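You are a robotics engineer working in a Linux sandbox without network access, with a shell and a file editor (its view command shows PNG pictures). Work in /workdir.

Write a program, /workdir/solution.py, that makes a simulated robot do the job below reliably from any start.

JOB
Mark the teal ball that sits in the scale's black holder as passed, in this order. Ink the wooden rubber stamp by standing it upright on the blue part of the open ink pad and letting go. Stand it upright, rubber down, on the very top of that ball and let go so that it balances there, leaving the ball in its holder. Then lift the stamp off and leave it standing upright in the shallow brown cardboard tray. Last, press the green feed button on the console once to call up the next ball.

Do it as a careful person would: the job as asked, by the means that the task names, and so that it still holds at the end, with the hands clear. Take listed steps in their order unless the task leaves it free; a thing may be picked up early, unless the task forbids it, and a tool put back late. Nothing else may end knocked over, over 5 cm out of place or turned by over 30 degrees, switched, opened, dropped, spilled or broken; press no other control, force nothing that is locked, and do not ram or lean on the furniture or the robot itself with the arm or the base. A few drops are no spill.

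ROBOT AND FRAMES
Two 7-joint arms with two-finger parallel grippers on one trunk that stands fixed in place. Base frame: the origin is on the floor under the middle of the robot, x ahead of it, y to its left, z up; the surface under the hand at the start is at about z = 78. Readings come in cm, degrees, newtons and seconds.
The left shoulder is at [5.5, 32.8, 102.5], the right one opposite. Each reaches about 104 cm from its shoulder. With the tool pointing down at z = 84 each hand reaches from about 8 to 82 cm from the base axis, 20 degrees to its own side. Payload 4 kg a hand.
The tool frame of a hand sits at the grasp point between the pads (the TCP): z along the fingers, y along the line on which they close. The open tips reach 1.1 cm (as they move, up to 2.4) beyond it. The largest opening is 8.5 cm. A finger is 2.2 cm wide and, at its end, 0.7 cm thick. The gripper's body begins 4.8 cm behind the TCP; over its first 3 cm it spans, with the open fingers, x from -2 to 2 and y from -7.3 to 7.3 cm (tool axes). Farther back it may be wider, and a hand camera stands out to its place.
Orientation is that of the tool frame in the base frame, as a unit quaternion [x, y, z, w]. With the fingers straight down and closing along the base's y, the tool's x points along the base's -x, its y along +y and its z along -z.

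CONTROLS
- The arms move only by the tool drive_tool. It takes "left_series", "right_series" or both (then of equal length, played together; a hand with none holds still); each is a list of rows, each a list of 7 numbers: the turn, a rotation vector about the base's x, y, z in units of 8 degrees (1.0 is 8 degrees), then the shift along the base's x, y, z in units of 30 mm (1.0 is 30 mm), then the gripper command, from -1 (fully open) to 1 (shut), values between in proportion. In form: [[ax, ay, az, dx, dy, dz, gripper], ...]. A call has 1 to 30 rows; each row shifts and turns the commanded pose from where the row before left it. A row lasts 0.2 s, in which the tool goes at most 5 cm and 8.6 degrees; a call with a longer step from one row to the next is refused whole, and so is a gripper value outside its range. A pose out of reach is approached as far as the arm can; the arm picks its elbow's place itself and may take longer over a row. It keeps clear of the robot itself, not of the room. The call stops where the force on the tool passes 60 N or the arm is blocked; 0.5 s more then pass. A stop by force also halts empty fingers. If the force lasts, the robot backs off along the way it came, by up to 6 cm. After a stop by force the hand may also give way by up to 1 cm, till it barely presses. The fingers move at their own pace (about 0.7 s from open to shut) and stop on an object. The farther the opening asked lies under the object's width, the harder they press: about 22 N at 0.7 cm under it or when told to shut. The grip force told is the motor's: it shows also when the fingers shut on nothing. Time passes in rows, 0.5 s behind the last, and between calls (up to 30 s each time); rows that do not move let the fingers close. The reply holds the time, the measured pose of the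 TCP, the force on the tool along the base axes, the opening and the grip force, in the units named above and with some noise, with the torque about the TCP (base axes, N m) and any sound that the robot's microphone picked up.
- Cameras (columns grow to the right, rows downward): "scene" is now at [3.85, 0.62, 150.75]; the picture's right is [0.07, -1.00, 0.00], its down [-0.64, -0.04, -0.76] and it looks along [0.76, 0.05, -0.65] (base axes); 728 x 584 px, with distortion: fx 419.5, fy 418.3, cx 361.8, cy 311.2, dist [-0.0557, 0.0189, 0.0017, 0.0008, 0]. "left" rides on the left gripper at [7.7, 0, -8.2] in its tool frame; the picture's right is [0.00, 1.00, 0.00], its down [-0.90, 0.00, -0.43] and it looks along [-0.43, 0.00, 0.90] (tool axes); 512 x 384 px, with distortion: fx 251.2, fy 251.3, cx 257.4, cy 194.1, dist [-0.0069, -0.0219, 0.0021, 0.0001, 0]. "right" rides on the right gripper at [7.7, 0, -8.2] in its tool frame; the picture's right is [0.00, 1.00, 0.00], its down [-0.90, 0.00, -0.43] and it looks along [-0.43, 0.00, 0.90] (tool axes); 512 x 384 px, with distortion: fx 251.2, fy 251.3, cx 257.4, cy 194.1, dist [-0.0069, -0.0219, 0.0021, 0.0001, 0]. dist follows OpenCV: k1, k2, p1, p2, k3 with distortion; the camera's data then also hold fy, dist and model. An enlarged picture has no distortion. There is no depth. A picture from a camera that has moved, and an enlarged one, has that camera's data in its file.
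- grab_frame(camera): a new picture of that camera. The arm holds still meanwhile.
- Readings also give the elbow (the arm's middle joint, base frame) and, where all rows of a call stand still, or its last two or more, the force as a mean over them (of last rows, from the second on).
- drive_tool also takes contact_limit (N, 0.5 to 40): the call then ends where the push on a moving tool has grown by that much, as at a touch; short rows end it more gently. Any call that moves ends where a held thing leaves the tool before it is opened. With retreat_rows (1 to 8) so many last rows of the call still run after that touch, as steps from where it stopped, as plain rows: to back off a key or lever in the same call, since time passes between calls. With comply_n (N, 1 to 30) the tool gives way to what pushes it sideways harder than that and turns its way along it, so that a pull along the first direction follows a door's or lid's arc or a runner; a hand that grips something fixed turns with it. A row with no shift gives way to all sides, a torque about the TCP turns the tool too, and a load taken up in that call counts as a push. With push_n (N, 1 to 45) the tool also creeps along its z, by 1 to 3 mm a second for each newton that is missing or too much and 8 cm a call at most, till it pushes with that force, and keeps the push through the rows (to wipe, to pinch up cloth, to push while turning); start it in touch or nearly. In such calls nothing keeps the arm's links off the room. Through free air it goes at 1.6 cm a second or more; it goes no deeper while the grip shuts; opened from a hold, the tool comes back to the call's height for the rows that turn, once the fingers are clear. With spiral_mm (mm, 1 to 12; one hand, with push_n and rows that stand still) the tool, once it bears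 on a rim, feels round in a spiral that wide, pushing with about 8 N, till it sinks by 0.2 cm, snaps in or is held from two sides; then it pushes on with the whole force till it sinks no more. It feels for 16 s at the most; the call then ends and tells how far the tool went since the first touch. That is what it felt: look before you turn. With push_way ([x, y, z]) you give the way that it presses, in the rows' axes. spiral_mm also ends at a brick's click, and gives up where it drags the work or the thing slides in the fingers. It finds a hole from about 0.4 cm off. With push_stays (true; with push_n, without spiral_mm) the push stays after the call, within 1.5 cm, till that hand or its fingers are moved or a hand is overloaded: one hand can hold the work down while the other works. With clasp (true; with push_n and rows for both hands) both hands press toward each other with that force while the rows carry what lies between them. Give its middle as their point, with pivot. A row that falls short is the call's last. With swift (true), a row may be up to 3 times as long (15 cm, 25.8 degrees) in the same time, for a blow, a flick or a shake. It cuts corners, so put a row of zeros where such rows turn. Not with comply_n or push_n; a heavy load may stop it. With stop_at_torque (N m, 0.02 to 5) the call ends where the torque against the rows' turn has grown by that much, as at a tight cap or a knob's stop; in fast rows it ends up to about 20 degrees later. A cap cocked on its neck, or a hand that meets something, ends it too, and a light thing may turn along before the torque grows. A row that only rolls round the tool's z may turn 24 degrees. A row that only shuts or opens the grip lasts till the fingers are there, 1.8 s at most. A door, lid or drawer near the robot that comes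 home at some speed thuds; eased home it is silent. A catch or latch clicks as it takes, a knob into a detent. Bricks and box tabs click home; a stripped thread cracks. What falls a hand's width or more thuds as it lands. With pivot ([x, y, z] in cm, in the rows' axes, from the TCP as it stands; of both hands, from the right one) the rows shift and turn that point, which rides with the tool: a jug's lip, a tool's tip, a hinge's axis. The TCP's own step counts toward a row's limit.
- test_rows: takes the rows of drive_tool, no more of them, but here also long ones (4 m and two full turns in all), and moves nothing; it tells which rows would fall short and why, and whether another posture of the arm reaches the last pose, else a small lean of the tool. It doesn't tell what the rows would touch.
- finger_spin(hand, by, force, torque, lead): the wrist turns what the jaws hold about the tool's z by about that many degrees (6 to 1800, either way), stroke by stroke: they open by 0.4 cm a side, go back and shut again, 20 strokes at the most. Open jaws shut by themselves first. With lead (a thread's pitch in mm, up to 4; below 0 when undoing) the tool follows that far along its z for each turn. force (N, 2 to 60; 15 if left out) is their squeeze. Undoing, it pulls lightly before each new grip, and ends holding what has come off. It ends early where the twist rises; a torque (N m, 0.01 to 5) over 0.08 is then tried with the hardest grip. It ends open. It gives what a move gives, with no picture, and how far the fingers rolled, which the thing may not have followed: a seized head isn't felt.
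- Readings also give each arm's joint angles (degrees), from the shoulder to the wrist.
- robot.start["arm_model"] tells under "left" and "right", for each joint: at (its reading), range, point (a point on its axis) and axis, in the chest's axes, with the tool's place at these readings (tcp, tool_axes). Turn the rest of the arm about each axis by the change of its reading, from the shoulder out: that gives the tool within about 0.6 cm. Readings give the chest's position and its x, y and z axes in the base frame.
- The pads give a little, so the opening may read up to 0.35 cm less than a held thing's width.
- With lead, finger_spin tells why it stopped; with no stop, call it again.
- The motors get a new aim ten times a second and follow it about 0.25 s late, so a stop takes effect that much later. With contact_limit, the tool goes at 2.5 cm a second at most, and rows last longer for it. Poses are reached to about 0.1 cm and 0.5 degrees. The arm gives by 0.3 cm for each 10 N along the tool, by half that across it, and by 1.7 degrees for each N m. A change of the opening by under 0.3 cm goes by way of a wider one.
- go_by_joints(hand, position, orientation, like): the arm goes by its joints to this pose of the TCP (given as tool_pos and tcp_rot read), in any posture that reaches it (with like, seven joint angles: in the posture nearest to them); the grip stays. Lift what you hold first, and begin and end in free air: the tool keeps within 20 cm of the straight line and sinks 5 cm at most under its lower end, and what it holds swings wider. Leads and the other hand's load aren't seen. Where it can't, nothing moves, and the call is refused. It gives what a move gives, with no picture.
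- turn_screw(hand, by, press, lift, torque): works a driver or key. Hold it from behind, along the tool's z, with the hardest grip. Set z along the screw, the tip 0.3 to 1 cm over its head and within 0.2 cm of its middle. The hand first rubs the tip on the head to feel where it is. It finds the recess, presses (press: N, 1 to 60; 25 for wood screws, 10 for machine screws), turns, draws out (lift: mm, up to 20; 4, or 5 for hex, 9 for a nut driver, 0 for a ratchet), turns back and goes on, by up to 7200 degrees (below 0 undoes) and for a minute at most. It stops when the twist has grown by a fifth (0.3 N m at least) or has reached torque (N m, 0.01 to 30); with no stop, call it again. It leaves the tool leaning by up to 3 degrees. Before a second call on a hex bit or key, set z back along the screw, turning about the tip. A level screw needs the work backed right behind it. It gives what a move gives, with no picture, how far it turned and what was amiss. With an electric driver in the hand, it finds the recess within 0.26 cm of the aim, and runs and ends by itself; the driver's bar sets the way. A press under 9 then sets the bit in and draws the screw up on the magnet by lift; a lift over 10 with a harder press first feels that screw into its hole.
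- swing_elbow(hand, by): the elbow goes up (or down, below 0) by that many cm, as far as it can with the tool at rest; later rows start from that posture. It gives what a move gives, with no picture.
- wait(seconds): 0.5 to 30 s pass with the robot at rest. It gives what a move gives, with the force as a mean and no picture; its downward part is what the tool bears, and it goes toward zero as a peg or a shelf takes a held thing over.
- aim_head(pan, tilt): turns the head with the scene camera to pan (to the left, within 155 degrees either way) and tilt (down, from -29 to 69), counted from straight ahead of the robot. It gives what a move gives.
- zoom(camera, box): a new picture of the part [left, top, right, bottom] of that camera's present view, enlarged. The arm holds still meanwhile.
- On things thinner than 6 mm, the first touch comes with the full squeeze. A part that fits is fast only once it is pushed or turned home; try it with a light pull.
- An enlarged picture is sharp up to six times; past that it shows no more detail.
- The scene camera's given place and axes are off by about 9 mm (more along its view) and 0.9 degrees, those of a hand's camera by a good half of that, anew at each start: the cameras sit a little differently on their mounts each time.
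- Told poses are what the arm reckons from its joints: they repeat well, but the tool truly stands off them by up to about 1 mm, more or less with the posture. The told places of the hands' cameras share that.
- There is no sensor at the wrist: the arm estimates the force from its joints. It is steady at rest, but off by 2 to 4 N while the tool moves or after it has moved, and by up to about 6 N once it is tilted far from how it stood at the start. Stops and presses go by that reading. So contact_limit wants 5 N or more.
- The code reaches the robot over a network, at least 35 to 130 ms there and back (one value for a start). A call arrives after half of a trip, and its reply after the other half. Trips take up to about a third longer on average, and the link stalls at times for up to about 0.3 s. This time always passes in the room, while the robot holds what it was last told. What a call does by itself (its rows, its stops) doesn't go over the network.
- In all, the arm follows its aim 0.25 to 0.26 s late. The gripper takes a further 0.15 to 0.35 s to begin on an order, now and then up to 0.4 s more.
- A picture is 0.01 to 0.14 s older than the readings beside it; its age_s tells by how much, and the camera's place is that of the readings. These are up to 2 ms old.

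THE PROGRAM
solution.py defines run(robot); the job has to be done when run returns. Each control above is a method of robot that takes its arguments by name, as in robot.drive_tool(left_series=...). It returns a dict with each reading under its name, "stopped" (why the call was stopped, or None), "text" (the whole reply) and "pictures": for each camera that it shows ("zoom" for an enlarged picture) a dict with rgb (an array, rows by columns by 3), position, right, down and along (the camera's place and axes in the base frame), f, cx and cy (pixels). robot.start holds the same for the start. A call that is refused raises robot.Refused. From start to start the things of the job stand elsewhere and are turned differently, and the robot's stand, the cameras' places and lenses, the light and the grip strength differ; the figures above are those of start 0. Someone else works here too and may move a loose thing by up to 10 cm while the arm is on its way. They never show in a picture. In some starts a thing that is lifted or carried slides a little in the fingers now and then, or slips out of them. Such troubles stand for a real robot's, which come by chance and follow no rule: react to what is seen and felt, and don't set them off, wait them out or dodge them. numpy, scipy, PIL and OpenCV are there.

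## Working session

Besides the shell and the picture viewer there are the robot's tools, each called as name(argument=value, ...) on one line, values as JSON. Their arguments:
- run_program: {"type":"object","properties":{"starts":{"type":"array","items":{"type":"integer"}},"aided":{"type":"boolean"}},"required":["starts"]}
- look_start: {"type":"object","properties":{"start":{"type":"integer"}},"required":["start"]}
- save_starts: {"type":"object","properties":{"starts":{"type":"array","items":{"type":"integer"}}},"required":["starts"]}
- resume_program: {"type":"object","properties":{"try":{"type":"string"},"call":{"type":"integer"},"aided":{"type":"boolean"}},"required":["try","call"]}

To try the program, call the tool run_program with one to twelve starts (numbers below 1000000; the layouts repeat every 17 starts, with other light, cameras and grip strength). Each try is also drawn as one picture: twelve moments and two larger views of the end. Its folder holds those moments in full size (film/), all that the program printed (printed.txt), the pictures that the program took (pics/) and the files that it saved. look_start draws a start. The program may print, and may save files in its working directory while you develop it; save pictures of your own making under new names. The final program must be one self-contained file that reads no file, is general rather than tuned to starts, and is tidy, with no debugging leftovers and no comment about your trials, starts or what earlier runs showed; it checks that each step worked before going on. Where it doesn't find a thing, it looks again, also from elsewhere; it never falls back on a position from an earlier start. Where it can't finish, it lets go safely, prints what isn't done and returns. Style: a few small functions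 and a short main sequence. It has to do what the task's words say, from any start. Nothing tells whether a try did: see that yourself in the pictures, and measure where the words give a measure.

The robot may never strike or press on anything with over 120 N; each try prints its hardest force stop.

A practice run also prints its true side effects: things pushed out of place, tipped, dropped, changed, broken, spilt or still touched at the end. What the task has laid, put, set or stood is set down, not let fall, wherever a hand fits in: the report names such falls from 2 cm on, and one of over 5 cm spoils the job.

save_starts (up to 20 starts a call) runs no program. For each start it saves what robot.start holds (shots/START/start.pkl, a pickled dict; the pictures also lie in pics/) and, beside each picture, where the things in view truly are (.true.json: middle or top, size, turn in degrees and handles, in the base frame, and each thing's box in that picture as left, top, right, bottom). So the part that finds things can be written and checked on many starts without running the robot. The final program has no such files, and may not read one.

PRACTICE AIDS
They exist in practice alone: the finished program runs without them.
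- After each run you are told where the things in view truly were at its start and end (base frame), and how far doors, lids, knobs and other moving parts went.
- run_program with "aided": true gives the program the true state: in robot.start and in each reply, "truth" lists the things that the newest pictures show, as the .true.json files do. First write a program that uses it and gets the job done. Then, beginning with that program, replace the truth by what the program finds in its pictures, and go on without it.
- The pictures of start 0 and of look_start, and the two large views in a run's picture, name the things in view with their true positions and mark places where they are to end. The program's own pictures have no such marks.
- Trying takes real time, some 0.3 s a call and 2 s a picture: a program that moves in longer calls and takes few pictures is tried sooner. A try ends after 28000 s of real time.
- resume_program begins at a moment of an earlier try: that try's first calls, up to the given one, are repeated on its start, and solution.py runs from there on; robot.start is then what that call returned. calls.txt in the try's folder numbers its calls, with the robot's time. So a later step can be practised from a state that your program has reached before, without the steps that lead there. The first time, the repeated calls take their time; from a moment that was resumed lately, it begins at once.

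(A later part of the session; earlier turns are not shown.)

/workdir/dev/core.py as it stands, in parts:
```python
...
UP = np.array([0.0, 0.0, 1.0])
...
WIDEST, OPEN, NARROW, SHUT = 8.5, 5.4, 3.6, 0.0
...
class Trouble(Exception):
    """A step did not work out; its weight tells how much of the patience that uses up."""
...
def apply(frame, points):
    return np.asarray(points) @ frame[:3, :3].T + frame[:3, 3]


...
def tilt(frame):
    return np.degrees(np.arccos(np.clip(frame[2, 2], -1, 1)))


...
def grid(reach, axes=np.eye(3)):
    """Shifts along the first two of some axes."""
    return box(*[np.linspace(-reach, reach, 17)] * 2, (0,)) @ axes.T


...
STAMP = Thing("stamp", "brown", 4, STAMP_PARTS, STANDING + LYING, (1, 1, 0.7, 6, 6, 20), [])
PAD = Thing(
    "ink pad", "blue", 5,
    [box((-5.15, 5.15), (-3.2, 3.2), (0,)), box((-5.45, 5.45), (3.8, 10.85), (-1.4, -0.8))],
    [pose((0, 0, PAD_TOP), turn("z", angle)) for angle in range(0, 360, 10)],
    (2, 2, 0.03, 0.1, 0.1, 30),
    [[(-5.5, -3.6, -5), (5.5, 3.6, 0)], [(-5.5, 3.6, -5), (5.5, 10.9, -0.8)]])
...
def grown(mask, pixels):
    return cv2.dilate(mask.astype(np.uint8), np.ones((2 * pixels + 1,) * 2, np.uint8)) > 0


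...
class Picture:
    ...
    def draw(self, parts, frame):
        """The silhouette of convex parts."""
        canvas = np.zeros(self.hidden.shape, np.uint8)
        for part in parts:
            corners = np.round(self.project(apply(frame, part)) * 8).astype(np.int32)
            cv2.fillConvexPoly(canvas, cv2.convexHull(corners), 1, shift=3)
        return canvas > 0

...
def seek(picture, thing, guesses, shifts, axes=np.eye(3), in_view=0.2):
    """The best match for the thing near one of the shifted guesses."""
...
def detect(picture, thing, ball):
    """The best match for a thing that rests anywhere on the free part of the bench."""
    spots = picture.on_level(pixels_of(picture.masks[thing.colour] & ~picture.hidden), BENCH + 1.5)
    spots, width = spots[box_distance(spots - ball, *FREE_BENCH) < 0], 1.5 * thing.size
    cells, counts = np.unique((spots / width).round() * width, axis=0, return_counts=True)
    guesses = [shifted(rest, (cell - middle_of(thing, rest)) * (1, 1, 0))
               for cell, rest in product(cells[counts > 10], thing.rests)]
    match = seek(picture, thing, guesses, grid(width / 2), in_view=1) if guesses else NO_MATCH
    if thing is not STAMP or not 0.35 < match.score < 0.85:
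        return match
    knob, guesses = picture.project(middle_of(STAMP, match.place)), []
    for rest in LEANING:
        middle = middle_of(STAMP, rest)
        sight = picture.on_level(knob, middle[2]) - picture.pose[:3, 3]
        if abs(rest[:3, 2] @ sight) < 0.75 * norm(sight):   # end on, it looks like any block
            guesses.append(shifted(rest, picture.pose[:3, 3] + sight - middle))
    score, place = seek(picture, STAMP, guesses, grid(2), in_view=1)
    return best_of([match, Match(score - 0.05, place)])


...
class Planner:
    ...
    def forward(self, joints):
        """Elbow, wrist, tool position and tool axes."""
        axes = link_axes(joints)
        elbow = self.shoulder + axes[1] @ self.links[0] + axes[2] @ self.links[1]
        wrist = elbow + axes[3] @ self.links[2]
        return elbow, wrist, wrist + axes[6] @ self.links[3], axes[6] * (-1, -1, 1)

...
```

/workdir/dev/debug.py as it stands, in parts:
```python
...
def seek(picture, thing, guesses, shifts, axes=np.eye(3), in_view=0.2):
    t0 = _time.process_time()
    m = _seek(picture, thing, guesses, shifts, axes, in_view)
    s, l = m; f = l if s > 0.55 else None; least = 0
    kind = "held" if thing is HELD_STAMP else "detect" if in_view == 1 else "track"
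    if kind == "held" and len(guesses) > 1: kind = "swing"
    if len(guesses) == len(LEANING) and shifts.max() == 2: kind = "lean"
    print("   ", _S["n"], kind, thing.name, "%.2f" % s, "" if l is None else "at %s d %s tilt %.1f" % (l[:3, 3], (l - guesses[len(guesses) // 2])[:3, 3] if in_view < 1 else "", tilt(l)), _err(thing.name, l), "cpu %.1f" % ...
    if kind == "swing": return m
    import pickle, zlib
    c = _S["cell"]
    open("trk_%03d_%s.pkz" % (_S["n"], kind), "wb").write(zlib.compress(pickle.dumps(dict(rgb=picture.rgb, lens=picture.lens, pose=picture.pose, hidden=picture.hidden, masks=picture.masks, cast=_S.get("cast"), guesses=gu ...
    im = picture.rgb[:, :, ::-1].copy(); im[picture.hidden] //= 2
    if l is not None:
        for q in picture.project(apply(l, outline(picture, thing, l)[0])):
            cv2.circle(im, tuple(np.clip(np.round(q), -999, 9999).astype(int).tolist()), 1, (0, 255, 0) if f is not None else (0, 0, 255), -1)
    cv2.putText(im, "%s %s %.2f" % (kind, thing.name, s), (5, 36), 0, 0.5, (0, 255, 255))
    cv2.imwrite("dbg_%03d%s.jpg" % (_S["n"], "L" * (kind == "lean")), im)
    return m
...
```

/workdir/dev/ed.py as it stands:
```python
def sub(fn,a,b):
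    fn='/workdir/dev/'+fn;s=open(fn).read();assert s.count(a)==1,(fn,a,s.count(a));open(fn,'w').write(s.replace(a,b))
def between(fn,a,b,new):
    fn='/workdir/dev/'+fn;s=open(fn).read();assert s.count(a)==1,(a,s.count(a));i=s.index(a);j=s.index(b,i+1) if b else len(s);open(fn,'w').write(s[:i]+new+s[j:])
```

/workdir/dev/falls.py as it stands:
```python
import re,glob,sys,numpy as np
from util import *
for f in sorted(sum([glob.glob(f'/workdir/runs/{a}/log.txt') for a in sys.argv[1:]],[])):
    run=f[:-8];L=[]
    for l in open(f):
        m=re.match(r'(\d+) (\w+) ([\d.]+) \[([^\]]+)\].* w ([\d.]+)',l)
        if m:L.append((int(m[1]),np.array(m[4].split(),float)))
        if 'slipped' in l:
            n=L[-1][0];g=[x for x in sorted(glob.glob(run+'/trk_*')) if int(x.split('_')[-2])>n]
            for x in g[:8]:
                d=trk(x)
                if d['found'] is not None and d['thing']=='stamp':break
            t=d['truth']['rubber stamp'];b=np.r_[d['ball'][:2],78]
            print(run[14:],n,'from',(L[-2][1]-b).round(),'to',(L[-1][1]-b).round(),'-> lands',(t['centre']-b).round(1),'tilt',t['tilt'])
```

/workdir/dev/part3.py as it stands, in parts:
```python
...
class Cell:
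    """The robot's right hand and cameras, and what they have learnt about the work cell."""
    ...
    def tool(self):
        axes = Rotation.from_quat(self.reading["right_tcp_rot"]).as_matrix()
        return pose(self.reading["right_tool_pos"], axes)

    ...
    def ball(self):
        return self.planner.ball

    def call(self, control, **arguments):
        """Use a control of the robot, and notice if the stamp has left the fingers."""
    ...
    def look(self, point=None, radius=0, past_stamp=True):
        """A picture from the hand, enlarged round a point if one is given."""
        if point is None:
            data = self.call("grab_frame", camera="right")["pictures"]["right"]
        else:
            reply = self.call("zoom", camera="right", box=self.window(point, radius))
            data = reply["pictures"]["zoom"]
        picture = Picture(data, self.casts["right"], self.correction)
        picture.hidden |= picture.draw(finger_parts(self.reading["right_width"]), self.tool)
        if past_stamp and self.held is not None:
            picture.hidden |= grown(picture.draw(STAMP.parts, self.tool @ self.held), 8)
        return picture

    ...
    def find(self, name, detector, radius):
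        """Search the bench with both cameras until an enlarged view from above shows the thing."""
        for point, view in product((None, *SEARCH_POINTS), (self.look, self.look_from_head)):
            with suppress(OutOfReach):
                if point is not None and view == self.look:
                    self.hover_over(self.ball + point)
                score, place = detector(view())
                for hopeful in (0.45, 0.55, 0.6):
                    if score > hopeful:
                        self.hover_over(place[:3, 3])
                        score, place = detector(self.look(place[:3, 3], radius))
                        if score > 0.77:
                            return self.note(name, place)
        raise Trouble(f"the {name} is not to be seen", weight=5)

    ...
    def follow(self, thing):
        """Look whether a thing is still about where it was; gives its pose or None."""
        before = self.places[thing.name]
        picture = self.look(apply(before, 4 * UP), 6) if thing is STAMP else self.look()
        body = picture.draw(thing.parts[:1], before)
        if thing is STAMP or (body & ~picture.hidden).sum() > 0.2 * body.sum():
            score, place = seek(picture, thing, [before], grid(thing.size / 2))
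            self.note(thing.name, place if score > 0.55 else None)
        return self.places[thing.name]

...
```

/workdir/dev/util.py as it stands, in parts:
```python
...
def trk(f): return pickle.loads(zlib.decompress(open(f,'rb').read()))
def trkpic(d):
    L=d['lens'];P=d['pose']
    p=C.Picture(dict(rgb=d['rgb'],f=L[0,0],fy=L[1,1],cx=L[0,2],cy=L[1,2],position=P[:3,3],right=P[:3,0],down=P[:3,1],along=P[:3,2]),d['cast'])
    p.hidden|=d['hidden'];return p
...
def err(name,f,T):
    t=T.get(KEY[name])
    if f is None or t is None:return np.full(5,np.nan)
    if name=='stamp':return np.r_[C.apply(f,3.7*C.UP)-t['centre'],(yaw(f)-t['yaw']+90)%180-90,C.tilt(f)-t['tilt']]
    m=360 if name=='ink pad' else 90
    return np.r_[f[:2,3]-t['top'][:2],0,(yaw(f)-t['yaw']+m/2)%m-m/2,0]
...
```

View /workdir/dev/a.png

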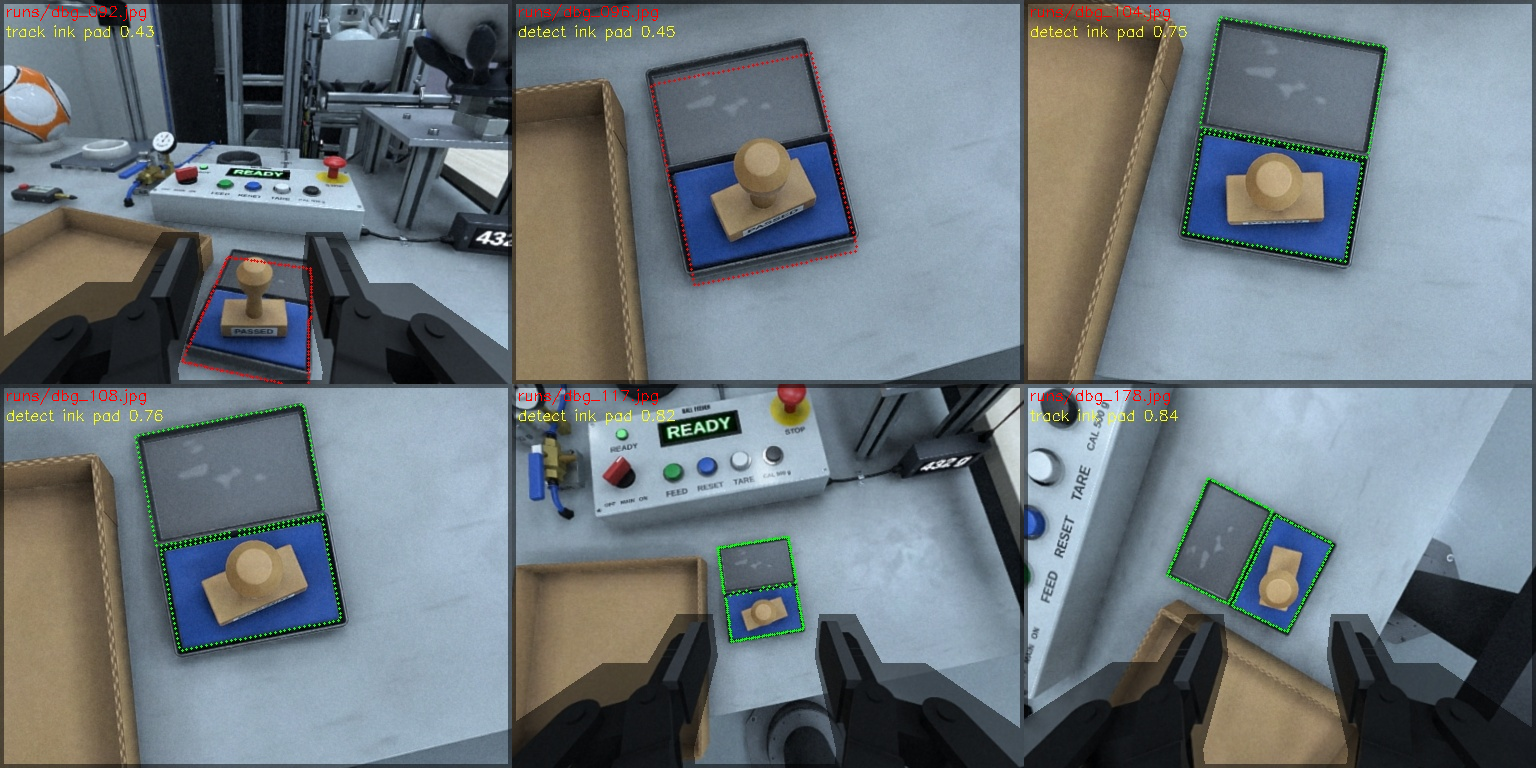

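```bash
cd /workdir/dev; python3 - <<'E'
from ed import *
sub('part3.py','''        if past_stamp and self.held is not None:
            picture.hidden |= grown(picture.draw(STAMP.parts, self.tool @ self.held), 8)
''','''        stamp = self.places.get(STAMP.name) if self.held is None else self.tool @ self.held
        if past_stamp and stamp is not None:
            picture.hidden |= grown(picture.draw(STAMP.parts, stamp), 8)
''')
sub('part3.py','''        picture = self.look(apply(before, 4 * UP), 6) if thing is STAMP else self.look()
''','''        picture = self.look(apply(before, 4 * UP), 6, False) if thing is STAMP else self.look()
''')
sub('part1.py','grid(width / 2), in_view=1) if guesses','grid(width / 2), in_view=0.9) if guesses')
sub('part1.py','guesses, grid(2), in_view=1)','guesses, grid(2), in_view=0.9)')
sub('debug.py','"detect" if in_view == 1','"detect" if in_view > 0.8')
sub('debug.py','if in_view < 1 else','if in_view < 0.8 else')
E
cat > lab2.py <<'E'


# ---- RECOVERY TEST (dev build only): the test itself lets go of the stamp at a random point of a carry
PATIENCE = 40
_L = {"left": 4, "at": None, "rng": None}
_swing, _pick = Cell.swing, pick_up
def pick_up(cell, spots):
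    if _L["rng"] is None: _L["rng"] = np.random.default_rng(int(abs(cell.ball.sum()) * 1e6) % 2**31)
    _L["at"] = None
    _pick(cell, spots)
    high = spots[0][2, 3] > 100 or cell.tool[2, 3] > 100
    if _L["left"] and tilt(cell.tool @ cell.held) < 20 and _L["rng"].random() < (0.8 if high else 0.35):
        _L["at"] = _L["rng"].uniform(0.05, 0.9) * norm(spots[0][:3, 3] - cell.tool[:3, 3])
def _lswing(self, goal):
    if _L["at"] is None or self.held is None: return _swing(self, goal)
    d = norm(self.planner.forward(goal)[2] - self.tool[:3, 3])
    if d < _L["at"]:
        _L["at"] -= d; return _swing(self, goal)
    way = (self.planner.forward(goal)[2] - self.tool[:3, 3]) / d
    _swing(self, self.joints + (goal - self.joints) * _L["at"] / d)
    _L["at"] = None; _L["left"] -= 1; r = _L["rng"]
    print("TEST release at", (self.tool[:3, 3] - (*self.ball[:2], 78)).round())
    spin = r.normal(size=3) * 0.3
    self.held = None; self.opening = 4.0
    self.call("drive_tool", right_series=[[*spin.tolist(), *(way * 0.4).tolist(), 1 - 2 * 4.0 / WIDEST]] * 3)
    self.call("wait", seconds=1)
    raise Trouble("the stamp slipped (test)")
Cell.swing = _lswing
E
cat > build.sh <<'E'
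cd /workdir/dev
cat part1.py part2.py part3.py > core.py
if [ "$1" = final ]; then cp core.py ../solution.py; elif [ "$1" = lab ]; then cat core.py debug.py lab2.py > ../solution.py; else cat core.py debug.py > ../solution.py; fi
python3 -c "import ast;ast.parse(open('../solution.py').read())" && wc -l ../solution.py
E
sh build.sh lab
cat > t_padhid.py <<'E'
from util import *
from core import *
R='/workdir/runs/015_start39/';st=trk(R+'trk_091_track.pkz')['found']
for f in sorted(glob.glob(R+'trk_*')):
    n=int(f.split('_')[-2])
    if not 92<=n<=125:continue
    d=trk(f);p=trkpic(d)
    if d['rgb'].shape[1]<600:p.hidden|=grown(p.draw(STAMP.parts,st),8)
    s,fr=detect(p,PAD,d['ball']) if d['kind']=='detect' else seek(p,PAD,d['guesses'],grid(2.5))
    print(n,'%.2f'%s,err('ink pad',fr,d['truth'])[[0,1,3]],end='; ')
E
python3 t_padhid.py
```

```text
1211 ../solution.py
92 0.90 [-0.09  0.02  0.98]; 93 0.75 [-0.14 -0.08  1.35]; 96 0.92 [-0.18  0.22  0.72]; 97 0.17 [-1.51 -1.52 92.91]; 99 0.85 [-0.11  0.2   1.1 ]; 100 0.37 [-0.4   0.51  0.35]; 102 0.81 [-0.09  0.05  1.77]; 104 0.86 [-0.04  0.22  0.96]; 106 0.84 [-0.04  0.23  0.81]; 108 0.86 [-0.03  0.23  0.94]; 109 0.56 [-0.45  0.52  0.27]; 111 0.85 [-0.02  0.18  1.1 ]; 113 0.86 [-0.03  0.32  1.43]; 115 0.86 [-0.06  0.24  1.13]; 117 0.90 [-0.16  0.27 -0.08]; 119 0.86 [-0.05  0.1   1.08]; 121 0.87 [-0.01  0.22  0.89]; 122 0.54 [-0.44  0.51  0.36]; 124 0.85 [-0.03  0.21  1.08]; 
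```

```bash
cd /workdir/dev; python3 - <<'E'
from ed import *
sub('part3.py','for hopeful in (0.45, 0.55, 0.6):','for hopeful, sure in ((0.45, 0.78), (0.55, 0.75), (0.6, 0.68)):')
sub('part3.py','if score > 0.77:','if score > sure:')
E
sh build.sh lab
```

```text
1211 ../solution.py
```

run_program(starts=[17,22,23,27,28,29,32,37], aided=true)

```text
start 17: the program ran to its end; ended at 446 s after 283 calls; force stops 0; side effects: stamp was dropped, not set down; picture: runs/016_start17/film.png
truly, at the start (base frame, cm): rubber stamp middle [50.4, -8.3, 81.7], turned 115.0 degrees; ink pad top [57.1, 4.2, 79.4], turned 13.0 degrees; soccer ball middle [79.8, -16.9, 113.0], turned -90.0 degrees; box lid top [52.9, 34.0, 78.4], turned -90.0 degrees; feed button middle [75.8, 18.5, 83.9], slid to -0.0 (shut 0.0, open 0.4); index card middle [53.0, -48.0, 78.1], turned -87.0 degrees; box lid middle [52.9, 34.0, 80.0], turned -90.0 degrees; index card middle [53.0, -65.0, 78.1], turned -92.0 degrees; lid middle [76.0, -80.0, 99.0], turned -90.0 degrees
truly, at the end (base frame, cm): rubber stamp middle [53.0, 33.9, 82.1], turned 17.0 degrees; ink pad top [56.9, 4.1, 79.4], turned 12.0 degrees; soccer ball middle [79.8, -16.9, 113.0], turned -90.0 degrees; box lid top [52.9, 34.0, 78.4], turned -90.0 degrees; feed button middle [75.8, 18.5, 83.9], slid to -0.0 (shut 0.0, open 0.4); reset button middle [75.8, 13.8, 83.9], slid to -0.0 (shut 0.0, open 0.4); tare button middle [75.8, 9.1, 83.9], slid to -0.0 (shut 0.0, open 0.4); main switch middle [76.6, 25.5, 84.5], turned to 90.0 degrees (shut 0.0, open 90.0); calibrate button middle [75.8, 4.4, 83.9], slid to -0.0 (shut 0.0, open 0.4); emergency stop middle [82.9, 0.5, 85.9], slid to 0.0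 (shut 0.0, open 0.8); air valve lever middle [79.1, 37.0, 84.0], turned to 90.0 degrees (shut 0.0, open 90.0); ink pad middle [56.1, 7.6, 78.8], turned 12.0 degrees; box lid middle [52.9, 34.0, 80.0], turned -90.0 degrees; ball stand middle [100.0, 22.0, 79.4], turned -90.0 degrees; scale ball holder middle [79.9, -16.9, 100.5], slid to 0.06 (shut -0.1, open 0.4); test weight middle [86.9, 45.5, 80.9], turned -90.0 degrees
truly, parts that move: feed button slides from 0 (shut) to 4 (open) mm: -0 at the start, -0 to 4 on the way, -0 at the end; scale ball holder slides from -1 (shut) to 4 (open) mm: 0.6 at the start, 0.6 to 0.7 on the way, 0.6 at the end; calibrate button slides from 0 (shut) to 4 (open) mm: -0 at the start, -0 to -0 on the way, -0 at the end; emergency stop slides from 0 (shut) to 8 (open) mm: 0 at the start, 0 to 0 on the way, 0 at the end; tare button slides from 0 (shut) to 4 (open) mm: -0 at the start, -0 to -0 on the way, -0 at the end; reset button slides from 0 (shut) to 4 (open) mm: -0 at the start, -0 to -0 on the way, -0 at the end; main switch turns from 0 (shut) to 90 (open) degrees: 90 at the start, 90 to 90 on the way, 90 at the end; air valve lever turns from 0 (shut) to 90 (open) degrees: 90 at the start, 90 to 90 on the way, 90 at the end
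TEST release at [-15.  21.  24.]
mark_ball: the stamp slipped (test)
TEST release at [-19.  22.  18.]
mark_ball: the stamp slipped (test)
ink_stamp: the arm cannot get there
mark_ball: the stamp has swung in the fingers
TEST release at [-10.  24.  41.]
stow_stamp: the stamp slipped (test)
stow_stamp: the arm cannot get there
cpu 44

start 22: the program ran to its end; ended at 970 s after 400 calls; force stops 0; side effects: stamp tipped; stamp on the floor; stamp was dropped, not set down; picture: runs/016_start22/film.png
truly, at the start (base frame, cm): rubber stamp middle [44.1, -14.8, 81.7], turned 93.0 degrees; ink pad top [49.8, 4.9, 79.4], turned -92.0 degrees; soccer ball middle [74.8, -21.9, 113.0], turned -90.0 degrees; box lid top [48.1, 26.3, 78.4], turned 172.0 degrees; feed button middle [70.8, 13.5, 83.9], slid to -0.0 (shut 0.0, open 0.4); scale ball holder middle [74.9, -21.9, 100.5], slid to 0.06 (shut -0.1, open 0.4); box lid middle [48.1, 26.3, 80.0], turned 172.0 degrees; calibrate button middle [70.8, -0.6, 83.9], slid to -0.0 (shut 0.0, open 0.4); emergency stop middle [77.9, -4.5, 85.9], slid to 0.0 (shut 0.0, open 0.8); ink pad middle [53.4, 4.8, 78.8], turned -92.0 degrees
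truly, at the end (base frame, cm): rubber stamp middle [30.7, 12.7, 1.5], turned 131.0 degrees; ink pad top [49.8, 5.0, 79.4], turned -92.0 degrees; soccer ball middle [74.8, -21.9, 113.0], turned -90.0 degrees; box lid top [48.1, 26.3, 78.4], turned 172.0 degrees; feed button middle [70.8, 13.5, 83.9], slid to -0.0 (shut 0.0, open 0.4); box lid middle [48.1, 26.3, 80.0], turned 172.0 degrees; ink pad middle [53.4, 4.8, 78.8], turned -92.0 degrees; reset button middle [70.8, 8.8, 83.9], slid to -0.0 (shut 0.0, open 0.4); main switch middle [71.6, 20.5, 84.5], turned to 90.0 degrees (shut 0.0, open 90.0); tare button middle [70.8, 4.1, 83.9], slid to -0.0 (shut 0.0, open 0.4); calibrate button middle [70.8, -0.6, 83.9], slid to -0.0 (shut 0.0, open 0.4); air valve lever middle [74.1, 32.0, 84.0], turned to 90.0 degrees (shut 0.0, open 90.0); emergency stop middle [77.9, -4.5, 85.9], slid to 0.0 (shut 0.0, open 0.8)
truly, parts that move: feed button slides from 0 (shut) to 4 (open) mm: -0 at the start, -0 to -0 on the way, -0 at the end; scale ball holder slides from -1 (shut) to 4 (open) mm: 0.6 at the start, 0.6 to 0.6 on the way, 0.6 at the end; calibrate button slides from 0 (shut) to 4 (open) mm: -0 at the start, -0 to -0 on the way, -0 at the end; emergency stop slides from 0 (shut) to 8 (open) mm: 0 at the start, 0 to 0 on the way, 0 at the end; tare button slides from 0 (shut) to 4 (open) mm: -0 at the start, -0 to -0 on the way, -0 at the end; reset button slides from 0 (shut) to 4 (open) mm: -0 at the start, -0 to -0 on the way, -0 at the end; main switch turns from 0 (shut) to 90 (open) degrees: 90 at the start, 90 to 90 on the way, 90 at the end; air valve lever turns from 0 (shut) to 90 (open) degrees: 90 at the start, 90 to 90 on the way, 90 at the end
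TEST release at [-10.  18.  38.]
mark_ball: the stamp slipped (test)
ink_stamp: the stamp is not to be seen
ink_stamp: the stamp is not to be seen
ink_stamp: the stamp is not to be seen
ink_stamp: the stamp is not to be seen
ink_stamp: the stamp is not to be seen
ink_stamp: the stamp is not to be seen
ink_stamp: the stamp is not to be seen
ink_stamp: the stamp is not to be seen
Not done: ink stamp
Not done: mark ball
Not done: stow stamp
Not done: press feed
cpu 536

start 23: the program ran to its end; ended at 305 s after 196 calls; force stops 0; side effects: stamp was dropped, not set down; rubber stamp was let fall 8 cm into its place; picture: runs/016_start23/film.png
truly, at the start (base frame, cm): rubber stamp middle [35.5, -6.1, 81.7], turned -175.0 degrees; ink pad top [45.5, -4.0, 79.4], turned -68.0 degrees; soccer ball middle [69.8, -21.9, 113.0], turned -90.0 degrees; box lid top [44.7, 36.3, 78.4], turned 110.0 degrees; feed button middle [65.8, 13.5, 83.9], slid to -0.0 (shut 0.0, open 0.4); scale ball holder middle [69.9, -21.9, 100.5], slid to 0.06 (shut -0.1, open 0.4); box lid middle [44.7, 36.3, 80.0], turned 110.0 degrees; ink pad middle [48.9, -2.6, 78.8], turned -68.0 degrees; calibrate button middle [65.8, -0.6, 83.9], slid to -0.0 (shut 0.0, open 0.4); emergency stop middle [72.9, -4.5, 85.9], slid to 0.0 (shut 0.0, open 0.8); main switch middle [66.6, 20.5, 84.5], turned to 90.0 degrees (shut 0.0, open 90.0); air valve lever middle [69.1, 32.0, 84.0], turned to 90.0 degrees (shut 0.0, open 90.0); tare button middle [65.8, 4.1, 83.9], slid to -0.0 (shut 0.0, open 0.4)
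truly, at the end (base frame, cm): rubber stamp middle [44.3, 36.3, 82.1], turned -160.0 degrees; ink pad top [45.5, -4.0, 79.4], turned -68.0 degrees; soccer ball middle [69.8, -21.9, 113.0], turned -90.0 degrees; box lid top [44.7, 36.4, 78.4], turned 111.0 degrees; feed button middle [65.8, 13.5, 83.9], slid to -0.0 (shut 0.0, open 0.4); reset button middle [65.8, 8.8, 83.9], slid to -0.0 (shut 0.0, open 0.4); tare button middle [65.8, 4.1, 83.9], slid to -0.0 (shut 0.0, open 0.4); main switch middle [66.6, 20.5, 84.5], turned to 90.0 degrees (shut 0.0, open 90.0); calibrate button middle [65.8, -0.6, 83.9], slid to -0.0 (shut 0.0, open 0.4); emergency stop middle [72.9, -4.5, 85.9], slid to 0.0 (shut 0.0, open 0.8); air valve lever middle [69.1, 32.0, 84.0], turned to 90.0 degrees (shut 0.0, open 90.0); ink pad middle [48.8, -2.6, 78.8], turned -68.0 degrees; ball stand middle [90.0, 17.0, 79.4], turned -90.0 degrees; test weight middle [81.0, 35.2, 80.9], turned -90.0 degrees; box lid middle [44.7, 36.4, 80.0], turned 111.0 degrees; test weight middle [89.0, 35.2, 80.4], turned -90.0 degrees
truly, parts that move: feed button slides from 0 (shut) to 4 (open) mm: -0 at the start, -0 to 4 on the way, -0 at the end; scale ball holder slides from -1 (shut) to 4 (open) mm: 0.6 at the start, 0.6 to 0.6 on the way, 0.6 at the end; calibrate button slides from 0 (shut) to 4 (open) mm: -0 at the start, -0 to -0 on the way, -0 at the end; emergency stop slides from 0 (shut) to 8 (open) mm: 0 at the start, 0 to 0 on the way, 0 at the end; main switch turns from 0 (shut) to 90 (open) degrees: 90 at the start, 90 to 90 on the way, 90 at the end; air valve lever turns from 0 (shut) to 90 (open) degrees: 90 at the start, 90 to 90 on the way, 90 at the end; tare button slides from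 0 (shut) to 4 (open) mm: -0 at the start, -0 to -0 on the way, -0 at the end; reset button slides from 0 (shut) to 4 (open) mm: -0 at the start, -0 to -0 on the way, -0 at the end
TEST release at [-19.  19.  19.]
mark_ball: the stamp slipped (test)
TEST release at [-21.  55.  16.]
stow_stamp: the stamp slipped (test)
stow_stamp: the arm cannot get there
stow_stamp: the stamp slipped out of the fingers
stow_stamp: the arm cannot get there
cpu 38

start 27: the program ran to its end; ended at 885 s after 400 calls; force stops 0; side effects: stamp tipped; stamp on the floor; stamp was dropped, not set down; picture: runs/016_start27/film.png
truly, at the start (base frame, cm): rubber stamp middle [45.7, -9.8, 81.7], turned -82.0 degrees; ink pad top [56.2, 0.5, 79.4], turned -94.0 degrees; soccer ball middle [79.8, -21.9, 113.0], turned -90.0 degrees; box lid top [54.7, 29.6, 78.4], turned -87.0 degrees; feed button middle [75.8, 13.5, 83.9], slid to -0.0 (shut 0.0, open 0.4); scale ball holder middle [79.9, -21.9, 100.5], slid to 0.06 (shut -0.1, open 0.4); box lid middle [54.7, 29.6, 80.0], turned -87.0 degrees; ink pad middle [59.8, 0.3, 78.8], turned -94.0 degrees
truly, at the end (base frame, cm): rubber stamp middle [23.7, -79.8, 1.5], turned 61.0 degrees; ink pad top [56.2, 0.4, 79.4], turned -93.0 degrees; soccer ball middle [79.8, -21.9, 113.0], turned -90.0 degrees; box lid top [54.7, 29.6, 78.4], turned -87.0 degrees; feed button middle [75.8, 13.5, 83.9], slid to -0.0 (shut 0.0, open 0.4); box lid middle [54.7, 29.6, 80.0], turned -87.0 degrees; ink pad middle [59.8, 0.2, 78.8], turned -93.0 degrees; main switch middle [76.6, 20.5, 84.5], turned to 90.0 degrees (shut 0.0, open 90.0); reset button middle [75.8, 8.8, 83.9], slid to -0.0 (shut 0.0, open 0.4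); tare button middle [75.8, 4.1, 83.9], slid to -0.0 (shut 0.0, open 0.4); calibrate button middle [75.8, -0.6, 83.9], slid to -0.0 (shut 0.0, open 0.4); air valve lever middle [79.1, 32.0, 84.0], turned to 90.0 degrees (shut 0.0, open 90.0)
truly, parts that move: feed button slides from 0 (shut) to 4 (open) mm: -0 at the start, -0 to -0 on the way, -0 at the end; scale ball holder slides from -1 (shut) to 4 (open) mm: 0.6 at the start, 0.6 to 0.6 on the way, 0.6 at the end; calibrate button slides from 0 (shut) to 4 (open) mm: -0 at the start, -0 to -0 on the way, -0 at the end; emergency stop slides from 0 (shut) to 8 (open) mm: 0 at the start, 0 to 0 on the way, 0 at the end; tare button slides from 0 (shut) to 4 (open) mm: -0 at the start, -0 to -0 on the way, -0 at the end; reset button slides from 0 (shut) to 4 (open) mm: -0 at the start, -0 to -0 on the way, -0 at the end; main switch turns from 0 (shut) to 90 (open) degrees: 90 at the start, 90 to 90 on the way, 90 at the end; air valve lever turns from 0 (shut) to 90 (open) degrees: 90 at the start, 90 to 90 on the way, 90 at the end
TEST release at [-26.  20.  11.]
ink_stamp: the stamp slipped (test)
TEST release at [-10.  17.  38.]
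mark_ball: the stamp slipped (test)
ink_stamp: the stamp is not to be seen
ink_stamp: the stamp is not to be seen
ink_stamp: the stamp is not to be seen
ink_stamp: the stamp is not to be seen
ink_stamp: the stamp is not to be seen
ink_stamp: the stamp is not to be seen
ink_stamp: the stamp is not to be seen
ink_stamp: the stamp is not to be seen
Not done: ink stamp
Not done: mark ball
Not done: stow stamp
Not done: press feed
cpu 509

start 28: the program ran to its end; ended at 917 s after 442 calls; force stops 0; side effects: stamp tipped; stamp was dropped, not set down; picture: runs/016_start28/film.png
truly, at the start (base frame, cm): rubber stamp middle [51.9, -21.3, 81.7], turned 56.0 degrees; ink pad top [55.5, -5.7, 79.4], turned 67.0 degrees; soccer ball middle [79.8, -16.9, 113.0], turned -90.0 degrees; box lid top [52.2, 30.2, 78.4], turned 4.0 degrees; feed button middle [75.8, 18.5, 83.9], slid to -0.0 (shut 0.0, open 0.4); index card middle [53.0, -48.0, 78.1], turned -87.0 degrees; box lid middle [52.2, 30.2, 80.0], turned 4.0 degrees; index card middle [53.0, -65.0, 78.1], turned -92.0 degrees
truly, at the end (base frame, cm): rubber stamp middle [53.4, -47.6, 79.6], turned 133.0 degrees; ink pad top [55.5, -5.8, 79.4], turned 67.0 degrees; soccer ball middle [79.8, -16.9, 113.0], turned -90.0 degrees; box lid top [52.2, 30.2, 78.4], turned 4.0 degrees; feed button middle [75.8, 18.5, 83.9], slid to -0.0 (shut 0.0, open 0.4); box lid middle [52.2, 30.2, 80.0], turned 4.0 degrees; ink pad middle [52.2, -4.5, 78.8], turned 67.0 degrees; reset button middle [75.8, 13.8, 83.9], slid to -0.0 (shut 0.0, open 0.4); tare button middle [75.8, 9.1, 83.9], slid to -0.0 (shut 0.0, open 0.4); calibrate button middle [75.8, 4.4, 83.9], slid to -0.0 (shut 0.0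, open 0.4); main switch middle [76.6, 25.5, 84.5], turned to 90.0 degrees (shut 0.0, open 90.0)
truly, parts that move: feed button slides from 0 (shut) to 4 (open) mm: -0 at the start, -0 to -0 on the way, -0 at the end; scale ball holder slides from -1 (shut) to 4 (open) mm: 0.6 at the start, 0.6 to 0.6 on the way, 0.6 at the end; calibrate button slides from 0 (shut) to 4 (open) mm: -0 at the start, -0 to -0 on the way, -0 at the end; emergency stop slides from 0 (shut) to 8 (open) mm: 0 at the start, 0 to 0 on the way, 0 at the end; tare button slides from 0 (shut) to 4 (open) mm: -0 at the start, -0 to -0 on the way, -0 at the end; reset button slides from 0 (shut) to 4 (open) mm: -0 at the start, -0 to -0 on the way, -0 at the end; main switch turns from 0 (shut) to 90 (open) degrees: 90 at the start, 90 to 90 on the way, 90 at the end; air valve lever turns from 0 (shut) to 90 (open) degrees: 90 at the start, 90 to 90 on the way, 90 at the end
TEST release at [-15.  13.  28.]
mark_ball: the stamp slipped (test)
TEST release at [-16.  15.  26.]
mark_ball: the stamp slipped (test)
ink_stamp: the arm cannot get there
TEST release at [-18.  18.  10.]
ink_stamp: the stamp slipped (test)
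TEST release at [-10.  13.  47.]
mark_ball: the stamp slipped (test)
ink_stamp: the stamp is not to be seen
ink_stamp: the stamp is not to be seen
ink_stamp: the stamp is not to be seen
ink_stamp: the stamp is not to be seen
ink_stamp: the stamp is not to be seen
ink_stamp: the stamp is not to be seen
ink_stamp: the stamp is not to be seen
Not done: ink stamp
Not done: mark ball
Not done: stow stamp
Not done: press feed
cpu 437

start 29: the program ran to its end; ended at 309 s after 176 calls; force stops 0; side effects: none; picture: runs/016_start29/film.png
truly, at the start (base frame, cm): rubber stamp middle [46.7, -3.4, 81.7], turned -121.0 degrees; ink pad top [59.8, 3.5, 79.4], turned -7.0 degrees; soccer ball middle [74.8, -21.9, 113.0], turned -90.0 degrees; box lid top [47.1, 29.0, 78.4], turned -90.0 degrees; feed button middle [70.8, 13.5, 83.9], slid to -0.0 (shut 0.0, open 0.4); scale ball holder middle [74.9, -21.9, 100.5], slid to 0.06 (shut -0.1, open 0.4); box lid middle [47.1, 29.0, 80.0], turned -90.0 degrees; calibrate button middle [70.8, -0.6, 83.9], slid to -0.0 (shut 0.0, open 0.4); emergency stop middle [77.9, -4.5, 85.9], slid to 0.0 (shut 0.0, open 0.8)
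truly, at the end (base frame, cm): rubber stamp middle [47.2, 29.0, 82.1], turned -150.0 degrees; ink pad top [59.8, 3.5, 79.4], turned -7.0 degrees; soccer ball middle [74.8, -21.9, 113.0], turned -90.0 degrees; box lid top [47.1, 29.0, 78.4], turned -90.0 degrees; feed button middle [70.8, 13.5, 83.9], slid to -0.0 (shut 0.0, open 0.4); reset button middle [70.8, 8.8, 83.9], slid to -0.0 (shut 0.0, open 0.4); tare button middle [70.8, 4.1, 83.9], slid to -0.0 (shut 0.0, open 0.4); main switch middle [71.6, 20.5, 84.5], turned to 90.0 degrees (shut 0.0, open 90.0); calibrate button middle [70.8, -0.6, 83.9], slid to -0.0 (shut 0.0, open 0.4); ink pad middle [60.2, 7.1, 78.8], turned -7.0 degrees; emergency stop middle [77.9, -4.5, 85.9], slid to 0.0 (shut 0.0, open 0.8); air valve lever middle [74.1, 32.0, 84.0], turned to 90.0 degrees (shut 0.0, open 90.0); ball stand middle [95.0, 17.0, 79.4], turned -90.0 degrees; box lid middle [47.1, 29.0, 80.0], turned -90.0 degrees; scale ball holder middle [74.9, -21.9, 100.5], slid to 0.06 (shut -0.1, open 0.4); test weight middle [81.1, 40.5, 80.9], turned -90.0 degrees
truly, parts that move: feed button slides from 0 (shut) to 4 (open) mm: -0 at the start, -0 to 4 on the way, -0 at the end; scale ball holder slides from -1 (shut) to 4 (open) mm: 0.6 at the start, 0.6 to 0.7 on the way, 0.6 at the end; calibrate button slides from 0 (shut) to 4 (open) mm: -0 at the start, -0 to -0 on the way, -0 at the end; emergency stop slides from 0 (shut) to 8 (open) mm: 0 at the start, 0 to 0 on the way, 0 at the end; tare button slides from 0 (shut) to 4 (open) mm: -0 at the start, -0 to -0 on the way, -0 at the end; reset button slides from 0 (shut) to 4 (open) mm: -0 at the start, -0 to -0 on the way, -0 at the end; main switch turns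 from 0 (shut) to 90 (open) degrees: 90 at the start, 90 to 90 on the way, 90 at the end; air valve lever turns from 0 (shut) to 90 (open) degrees: 90 at the start, 90 to 90 on the way, 90 at the end
TEST release at [-26.  19.  10.]
ink_stamp: the stamp slipped (test)
TEST release at [-19.  45.  20.]
stow_stamp: the stamp slipped (test)
stow_stamp: the arm cannot get there
cpu 33

start 32: the program ran to its end; ended at 375 s after 229 calls; force stops 0; side effects: stamp was dropped, not set down; picture: runs/016_start32/film.png
truly, at the start (base frame, cm): rubber stamp middle [48.6, -27.8, 81.7], turned 92.0 degrees; ink pad top [56.6, -13.2, 79.4], turned -13.0 degrees; soccer ball middle [74.8, -21.9, 113.0], turned -90.0 degrees; box lid top [48.1, 28.5, 78.4], turned 89.0 degrees; feed button middle [70.8, 13.5, 83.9], slid to -0.0 (shut 0.0, open 0.4); scale ball holder middle [74.9, -21.9, 100.5], slid to 0.06 (shut -0.1, open 0.4); box lid middle [48.1, 28.5, 80.0], turned 89.0 degrees; ink pad middle [57.4, -9.7, 78.8], turned -13.0 degrees; calibrate button middle [70.8, -0.6, 83.9], slid to -0.0 (shut 0.0, open 0.4); emergency stop middle [77.9, -4.5, 85.9], slid to 0.0 (shut 0.0, open 0.8)
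truly, at the end (base frame, cm): rubber stamp middle [48.1, 28.6, 82.1], turned -136.0 degrees; ink pad top [55.5, -13.2, 79.4], turned -8.0 degrees; soccer ball middle [74.8, -21.9, 113.0], turned -90.0 degrees; box lid top [48.1, 28.5, 78.4], turned 89.0 degrees; feed button middle [70.8, 13.5, 83.9], slid to -0.0 (shut 0.0, open 0.4); reset button middle [70.8, 8.8, 83.9], slid to -0.0 (shut 0.0, open 0.4); main switch middle [71.6, 20.5, 84.5], turned to 90.0 degrees (shut 0.0, open 90.0); tare button middle [70.8, 4.1, 83.9], slid to -0.0 (shut 0.0, open 0.4); calibrate button middle [70.8, -0.6, 83.9], slid to -0.0 (shut 0.0, open 0.4); emergency stop middle [77.9, -4.5, 85.9], slid to 0.0 (shut 0.0, open 0.8); air valve lever middle [74.1, 32.0, 84.0], turned to 90.0 degrees (shut 0.0, open 90.0); test weight middle [86.0, 28.2, 80.9], turned -90.0 degrees; box lid middle [48.1, 28.5, 80.0], turned 89.0 degrees; ink pad middle [56.0, -9.7, 78.8], turned -8.0 degrees; ball stand middle [95.0, 17.0, 79.4], turned -90.0 degrees; pressure gauge middle [70.0, 39.6, 79.1], turned -90.0 degrees
truly, parts that move: feed button slides from 0 (shut) to 4 (open) mm: -0 at the start, -0 to 4 on the way, -0 at the end; scale ball holder slides from -1 (shut) to 4 (open) mm: 0.6 at the start, 0.6 to 0.7 on the way, 0.6 at the end; calibrate button slides from 0 (shut) to 4 (open) mm: -0 at the start, -0 to -0 on the way, -0 at the end; emergency stop slides from 0 (shut) to 8 (open) mm: 0 at the start, 0 to 0 on the way, 0 at the end; tare button slides from 0 (shut) to 4 (open) mm: -0 at the start, -0 to -0 on the way, -0 at the end; reset button slides from 0 (shut) to 4 (open) mm: -0 at the start, -0 to -0 on the way, -0 at the end; main switch turns from 0 (shut) to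 90 (open) degrees: 90 at the start, 90 to 90 on the way, 90 at the end; air valve lever turns from 0 (shut) to 90 (open) degrees: 90 at the start, 90 to 90 on the way, 90 at the end
TEST release at [-10.  13.  38.]
mark_ball: the stamp slipped (test)
TEST release at [-9. 17. 48.]
stow_stamp: the stamp slipped (test)
stow_stamp: the hand was stopped on its way
stow_stamp: the hand was stopped on its way
stow_stamp: the arm cannot get there
stow_stamp: the stamp slipped out of the fingers
stow_stamp: the arm cannot get there
cpu 41

start 37: the program ran to its end; ended at 513 s after 318 calls; force stops 0; side effects: none; picture: runs/016_start37/film.png
truly, at the start (base frame, cm): rubber stamp middle [46.6, -24.5, 81.7], turned 81.0 degrees; ink pad top [48.9, -8.3, 79.4], turned -24.0 degrees; soccer ball middle [74.8, -26.9, 113.0], turned -90.0 degrees; box lid top [49.0, 33.7, 78.4], turned -102.0 degrees; feed button middle [70.8, 8.5, 83.9], slid to -0.0 (shut 0.0, open 0.4); scale ball holder middle [74.9, -26.9, 100.5], slid to 0.06 (shut -0.1, open 0.4); box lid middle [49.0, 33.7, 80.0], turned -102.0 degrees; ink pad middle [50.3, -5.0, 78.8], turned -24.0 degrees; calibrate button middle [70.8, -5.6, 83.9], slid to -0.0 (shut 0.0, open 0.4); emergency stop middle [77.9, -9.5, 85.9], slid to 0.0 (shut 0.0, open 0.8); tare button middle [70.8, -0.9, 83.9], slid to -0.0 (shut 0.0, open 0.4)
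truly, at the end (base frame, cm): rubber stamp middle [49.0, 33.8, 82.1], turned -132.0 degrees; ink pad top [48.9, -8.3, 79.4], turned -23.0 degrees; soccer ball middle [74.8, -26.9, 113.0], turned -90.0 degrees; box lid top [49.0, 33.7, 78.4], turned -102.0 degrees; feed button middle [70.8, 8.5, 83.9], slid to -0.0 (shut 0.0, open 0.4); reset button middle [70.8, 3.8, 83.9], slid to -0.0 (shut 0.0, open 0.4); main switch middle [71.6, 15.5, 84.5], turned to 90.0 degrees (shut 0.0, open 90.0); tare button middle [70.8, -0.9, 83.9], slid to -0.0 (shut 0.0, open 0.4); calibrate button middle [70.8, -5.6, 83.9], slid to -0.0 (shut 0.0, open 0.4); emergency stop middle [77.9, -9.5, 85.9], slid to 0.0 (shut 0.0, open 0.8); air valve lever middle [74.1, 27.0, 84.0], turned to 90.0 degrees (shut 0.0, open 90.0); ink pad middle [50.3, -5.0, 78.8], turned -23.0 degrees; ball stand middle [95.0, 12.0, 79.4], turned -90.0 degrees; test weight middle [86.0, 31.9, 80.9], turned -90.0 degrees; scale ball holder middle [74.9, -26.9, 100.5], slid to 0.06 (shut -0.1, open 0.4); box lid middle [49.0, 33.7, 80.0], turned -102.0 degrees
truly, parts that move: feed button slides from 0 (shut) to 4 (open) mm: -0 at the start, -0 to 4 on the way, -0 at the end; scale ball holder slides from -1 (shut) to 4 (open) mm: 0.6 at the start, 0.6 to 0.7 on the way, 0.6 at the end; calibrate button slides from 0 (shut) to 4 (open) mm: -0 at the start, -0 to -0 on the way, -0 at the end; emergency stop slides from 0 (shut) to 8 (open) mm: 0 at the start, 0 to 0 on the way, 0 at the end; tare button slides from 0 (shut) to 4 (open) mm: -0 at the start, -0 to -0 on the way, -0 at the end; reset button slides from 0 (shut) to 4 (open) mm: -0 at the start, -0 to -0 on the way, -0 at the end; main switch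 turns from 0 (shut) to 90 (open) degrees: 90 at the start, 90 to 90 on the way, 90 at the end; air valve lever turns from 0 (shut) to 90 (open) degrees: 90 at the start, 90 to 90 on the way, 90 at the end
TEST release at [-27.   6.  10.]
ink_stamp: the stamp slipped (test)
ink_stamp: the arm cannot get there
TEST release at [-19.  18.  22.]
mark_ball: the stamp slipped (test)
ink_stamp: the arm cannot get there
TEST release at [-23.  19.  16.]
mark_ball: the stamp slipped (test)
TEST release at [-23.  19.  16.]
mark_ball: the stamp slipped (test)
ink_stamp: the arm cannot get there
cpu 50
```

```bash
cd /workdir/dev; python3 falls.py '016_*' 2>&1 | tail -30; cd ..; grep -n "TEST\|^[a-z_]*: " runs/016_start17/log.txt runs/016_start23/log.txt runs/016_start32/log.txt | cut -c1-120
```

```text
016_start17 63 from [-14.  20.  27.] to [-14.  20.  27.] -> lands [-12.1  20.3   3.7] tilt 0
016_start17 101 from [-17.  21.  21.] to [-17.  21.  21.] -> lands [-25.1  28.7   2.1] tilt 94
016_start17 219 from [-10.  27.  38.] to [-10.  27.  38.] -> lands [-13.9  12.8   1.5] tilt 89
016_start22 62 from [-9. 17. 41.] to [-9. 17. 41.] -> lands [-44.2  34.6 -76.5] tilt 89
016_start23 66 from [-18.  19.  22.] to [-18.  19.  22.] -> lands [-17.4  18.7   4.1] tilt 0
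016_start23 122 from [-22.  57.  14.] to [-22.  57.  14.] -> lands [-24.2  61.4   1.9] tilt 89
016_start23 137 from [-26.  58.   8.] to [-22.  42.  12.] -> lands [-22.7  53.2   1.9] tilt 89
016_start27 42 from [-23.  23.  12.] to [-23.  23.  12.] -> lands [-24.2  20.5   5.1] tilt 0
016_start27 77 from [-8. 16. 41.] to [-8. 16. 41.] -> lands [-56.1 -58.  -76.5] tilt 89
016_start28 61 from [-14.  13.  31.] to [-14.  13.  31.] -> lands [-36.8  22.9   1.5] tilt 89
016_start28 112 from [-14.  15.  29.] to [-14.  15.  29.] -> lands [-11.5  16.4   4.3] tilt 58
016_start28 150 from [-20.  15.  11.] to [-20.  15.  11.] -> lands [-17.9  17.7   4.4] tilt 21
016_start28 191 from [-9. 13. 50.] to [-9. 13. 50.] -> lands [-26.5 -30.6   1.6] tilt 89
016_start29 45 from [-22.  21.  11.] to [-22.  21.  11.] -> lands [-27.5  22.6   1.5] tilt 89
016_start29 112 from [-21.  47.  18.] to [-21.  47.  18.] -> lands [-22.3  51.7   1.9] tilt 89
016_start32 65 from [-9. 12. 41.] to [-9. 12. 41.] -> lands [-24.1  18.5   1.9] tilt 98
016_start32 129 from [-9. 20. 45.] to [-9. 20. 45.] -> lands [-10.6  14.6   1.7] tilt 95
016_start32 162 from [-13.  13.  10.] to [-13.  16.   9.] -> lands [-9.4  6.5  1.5] tilt 89
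016_start37 43 from [-26.  10.  10.] to [-26.  10.  10.] -> lands [-18.7   8.8   1.5] tilt 89
016_start37 115 from [-17.  17.  25.] to [-17.  17.  25.] -> lands [-11.   10.    2.3] tilt 107
016_start37 179 from [-21.  19.  19.] to [-21.  19.  19.] -> lands [-23.1  18.9   5.3] tilt 6
016_start37 213 from [-21.  19.  19.] to [-21.  19.  19.] -> lands [-15.5  22.    1.7] tilt 95
runs/016_start17/log.txt:77:TEST release at [-15.  21.  24.]
runs/016_start17/log.txt:80:mark_ball: the stamp slipped (test)
runs/016_start17/log.txt:131:TEST release at [-19.  22.  18.]
runs/016_start17/log.txt:134:mark_ball: the stamp slipped (test)
runs/016_start17/log.txt:156:ink_stamp: the arm cannot get there
runs/016_start17/log.txt:221:mark_ball: the stamp has swung in the fingers
runs/016_start17/log.txt:303:TEST release at [-10.  24.  41.]
runs/016_start17/log.txt:306:stow_stamp: the stamp slipped (test)
runs/016_start17/log.txt:327:stow_stamp: the arm cannot get there
runs/016_start23/log.txt:80:TEST release at [-19.  19.  19.]
runs/016_start23/log.txt:83:mark_ball: the stamp slipped (test)
runs/016_start23/log.txt:161:TEST release at [-21.  55.  16.]
runs/016_start23/log.txt:164:stow_stamp: the stamp slipped (test)
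runs/016_start23/log.txt:186:stow_stamp: the arm cannot get there
runs/016_start23/log.txt:190:stow_stamp: the stamp slipped out of the fingers
runs/016_start23/log.txt:212:stow_stamp: the arm cannot get there
runs/016_start32/log.txt:79:TEST release at [-10.  13.  38.]
runs/016_start32/log.txt:82:mark_ball: the stamp slipped (test)
runs/016_start32/log.txt:167:TEST release at [-9. 17. 48.]
runs/016_start32/log.txt:170:stow_stamp: the stamp slipped (test)
runs/016_start32/log.txt:185:stow_stamp: the hand was stopped on its way
runs/016_start32/log.txt:197:stow_stamp: the hand was stopped on its way
runs/016_start32/log.txt:219:stow_stamp: the arm cannot get there
runs/016_start32/log.txt:223:stow_stamp: the stamp slipped out of the fingers
runs/016_start32/log.txt:247:stow_stamp: the arm cannot get there
```

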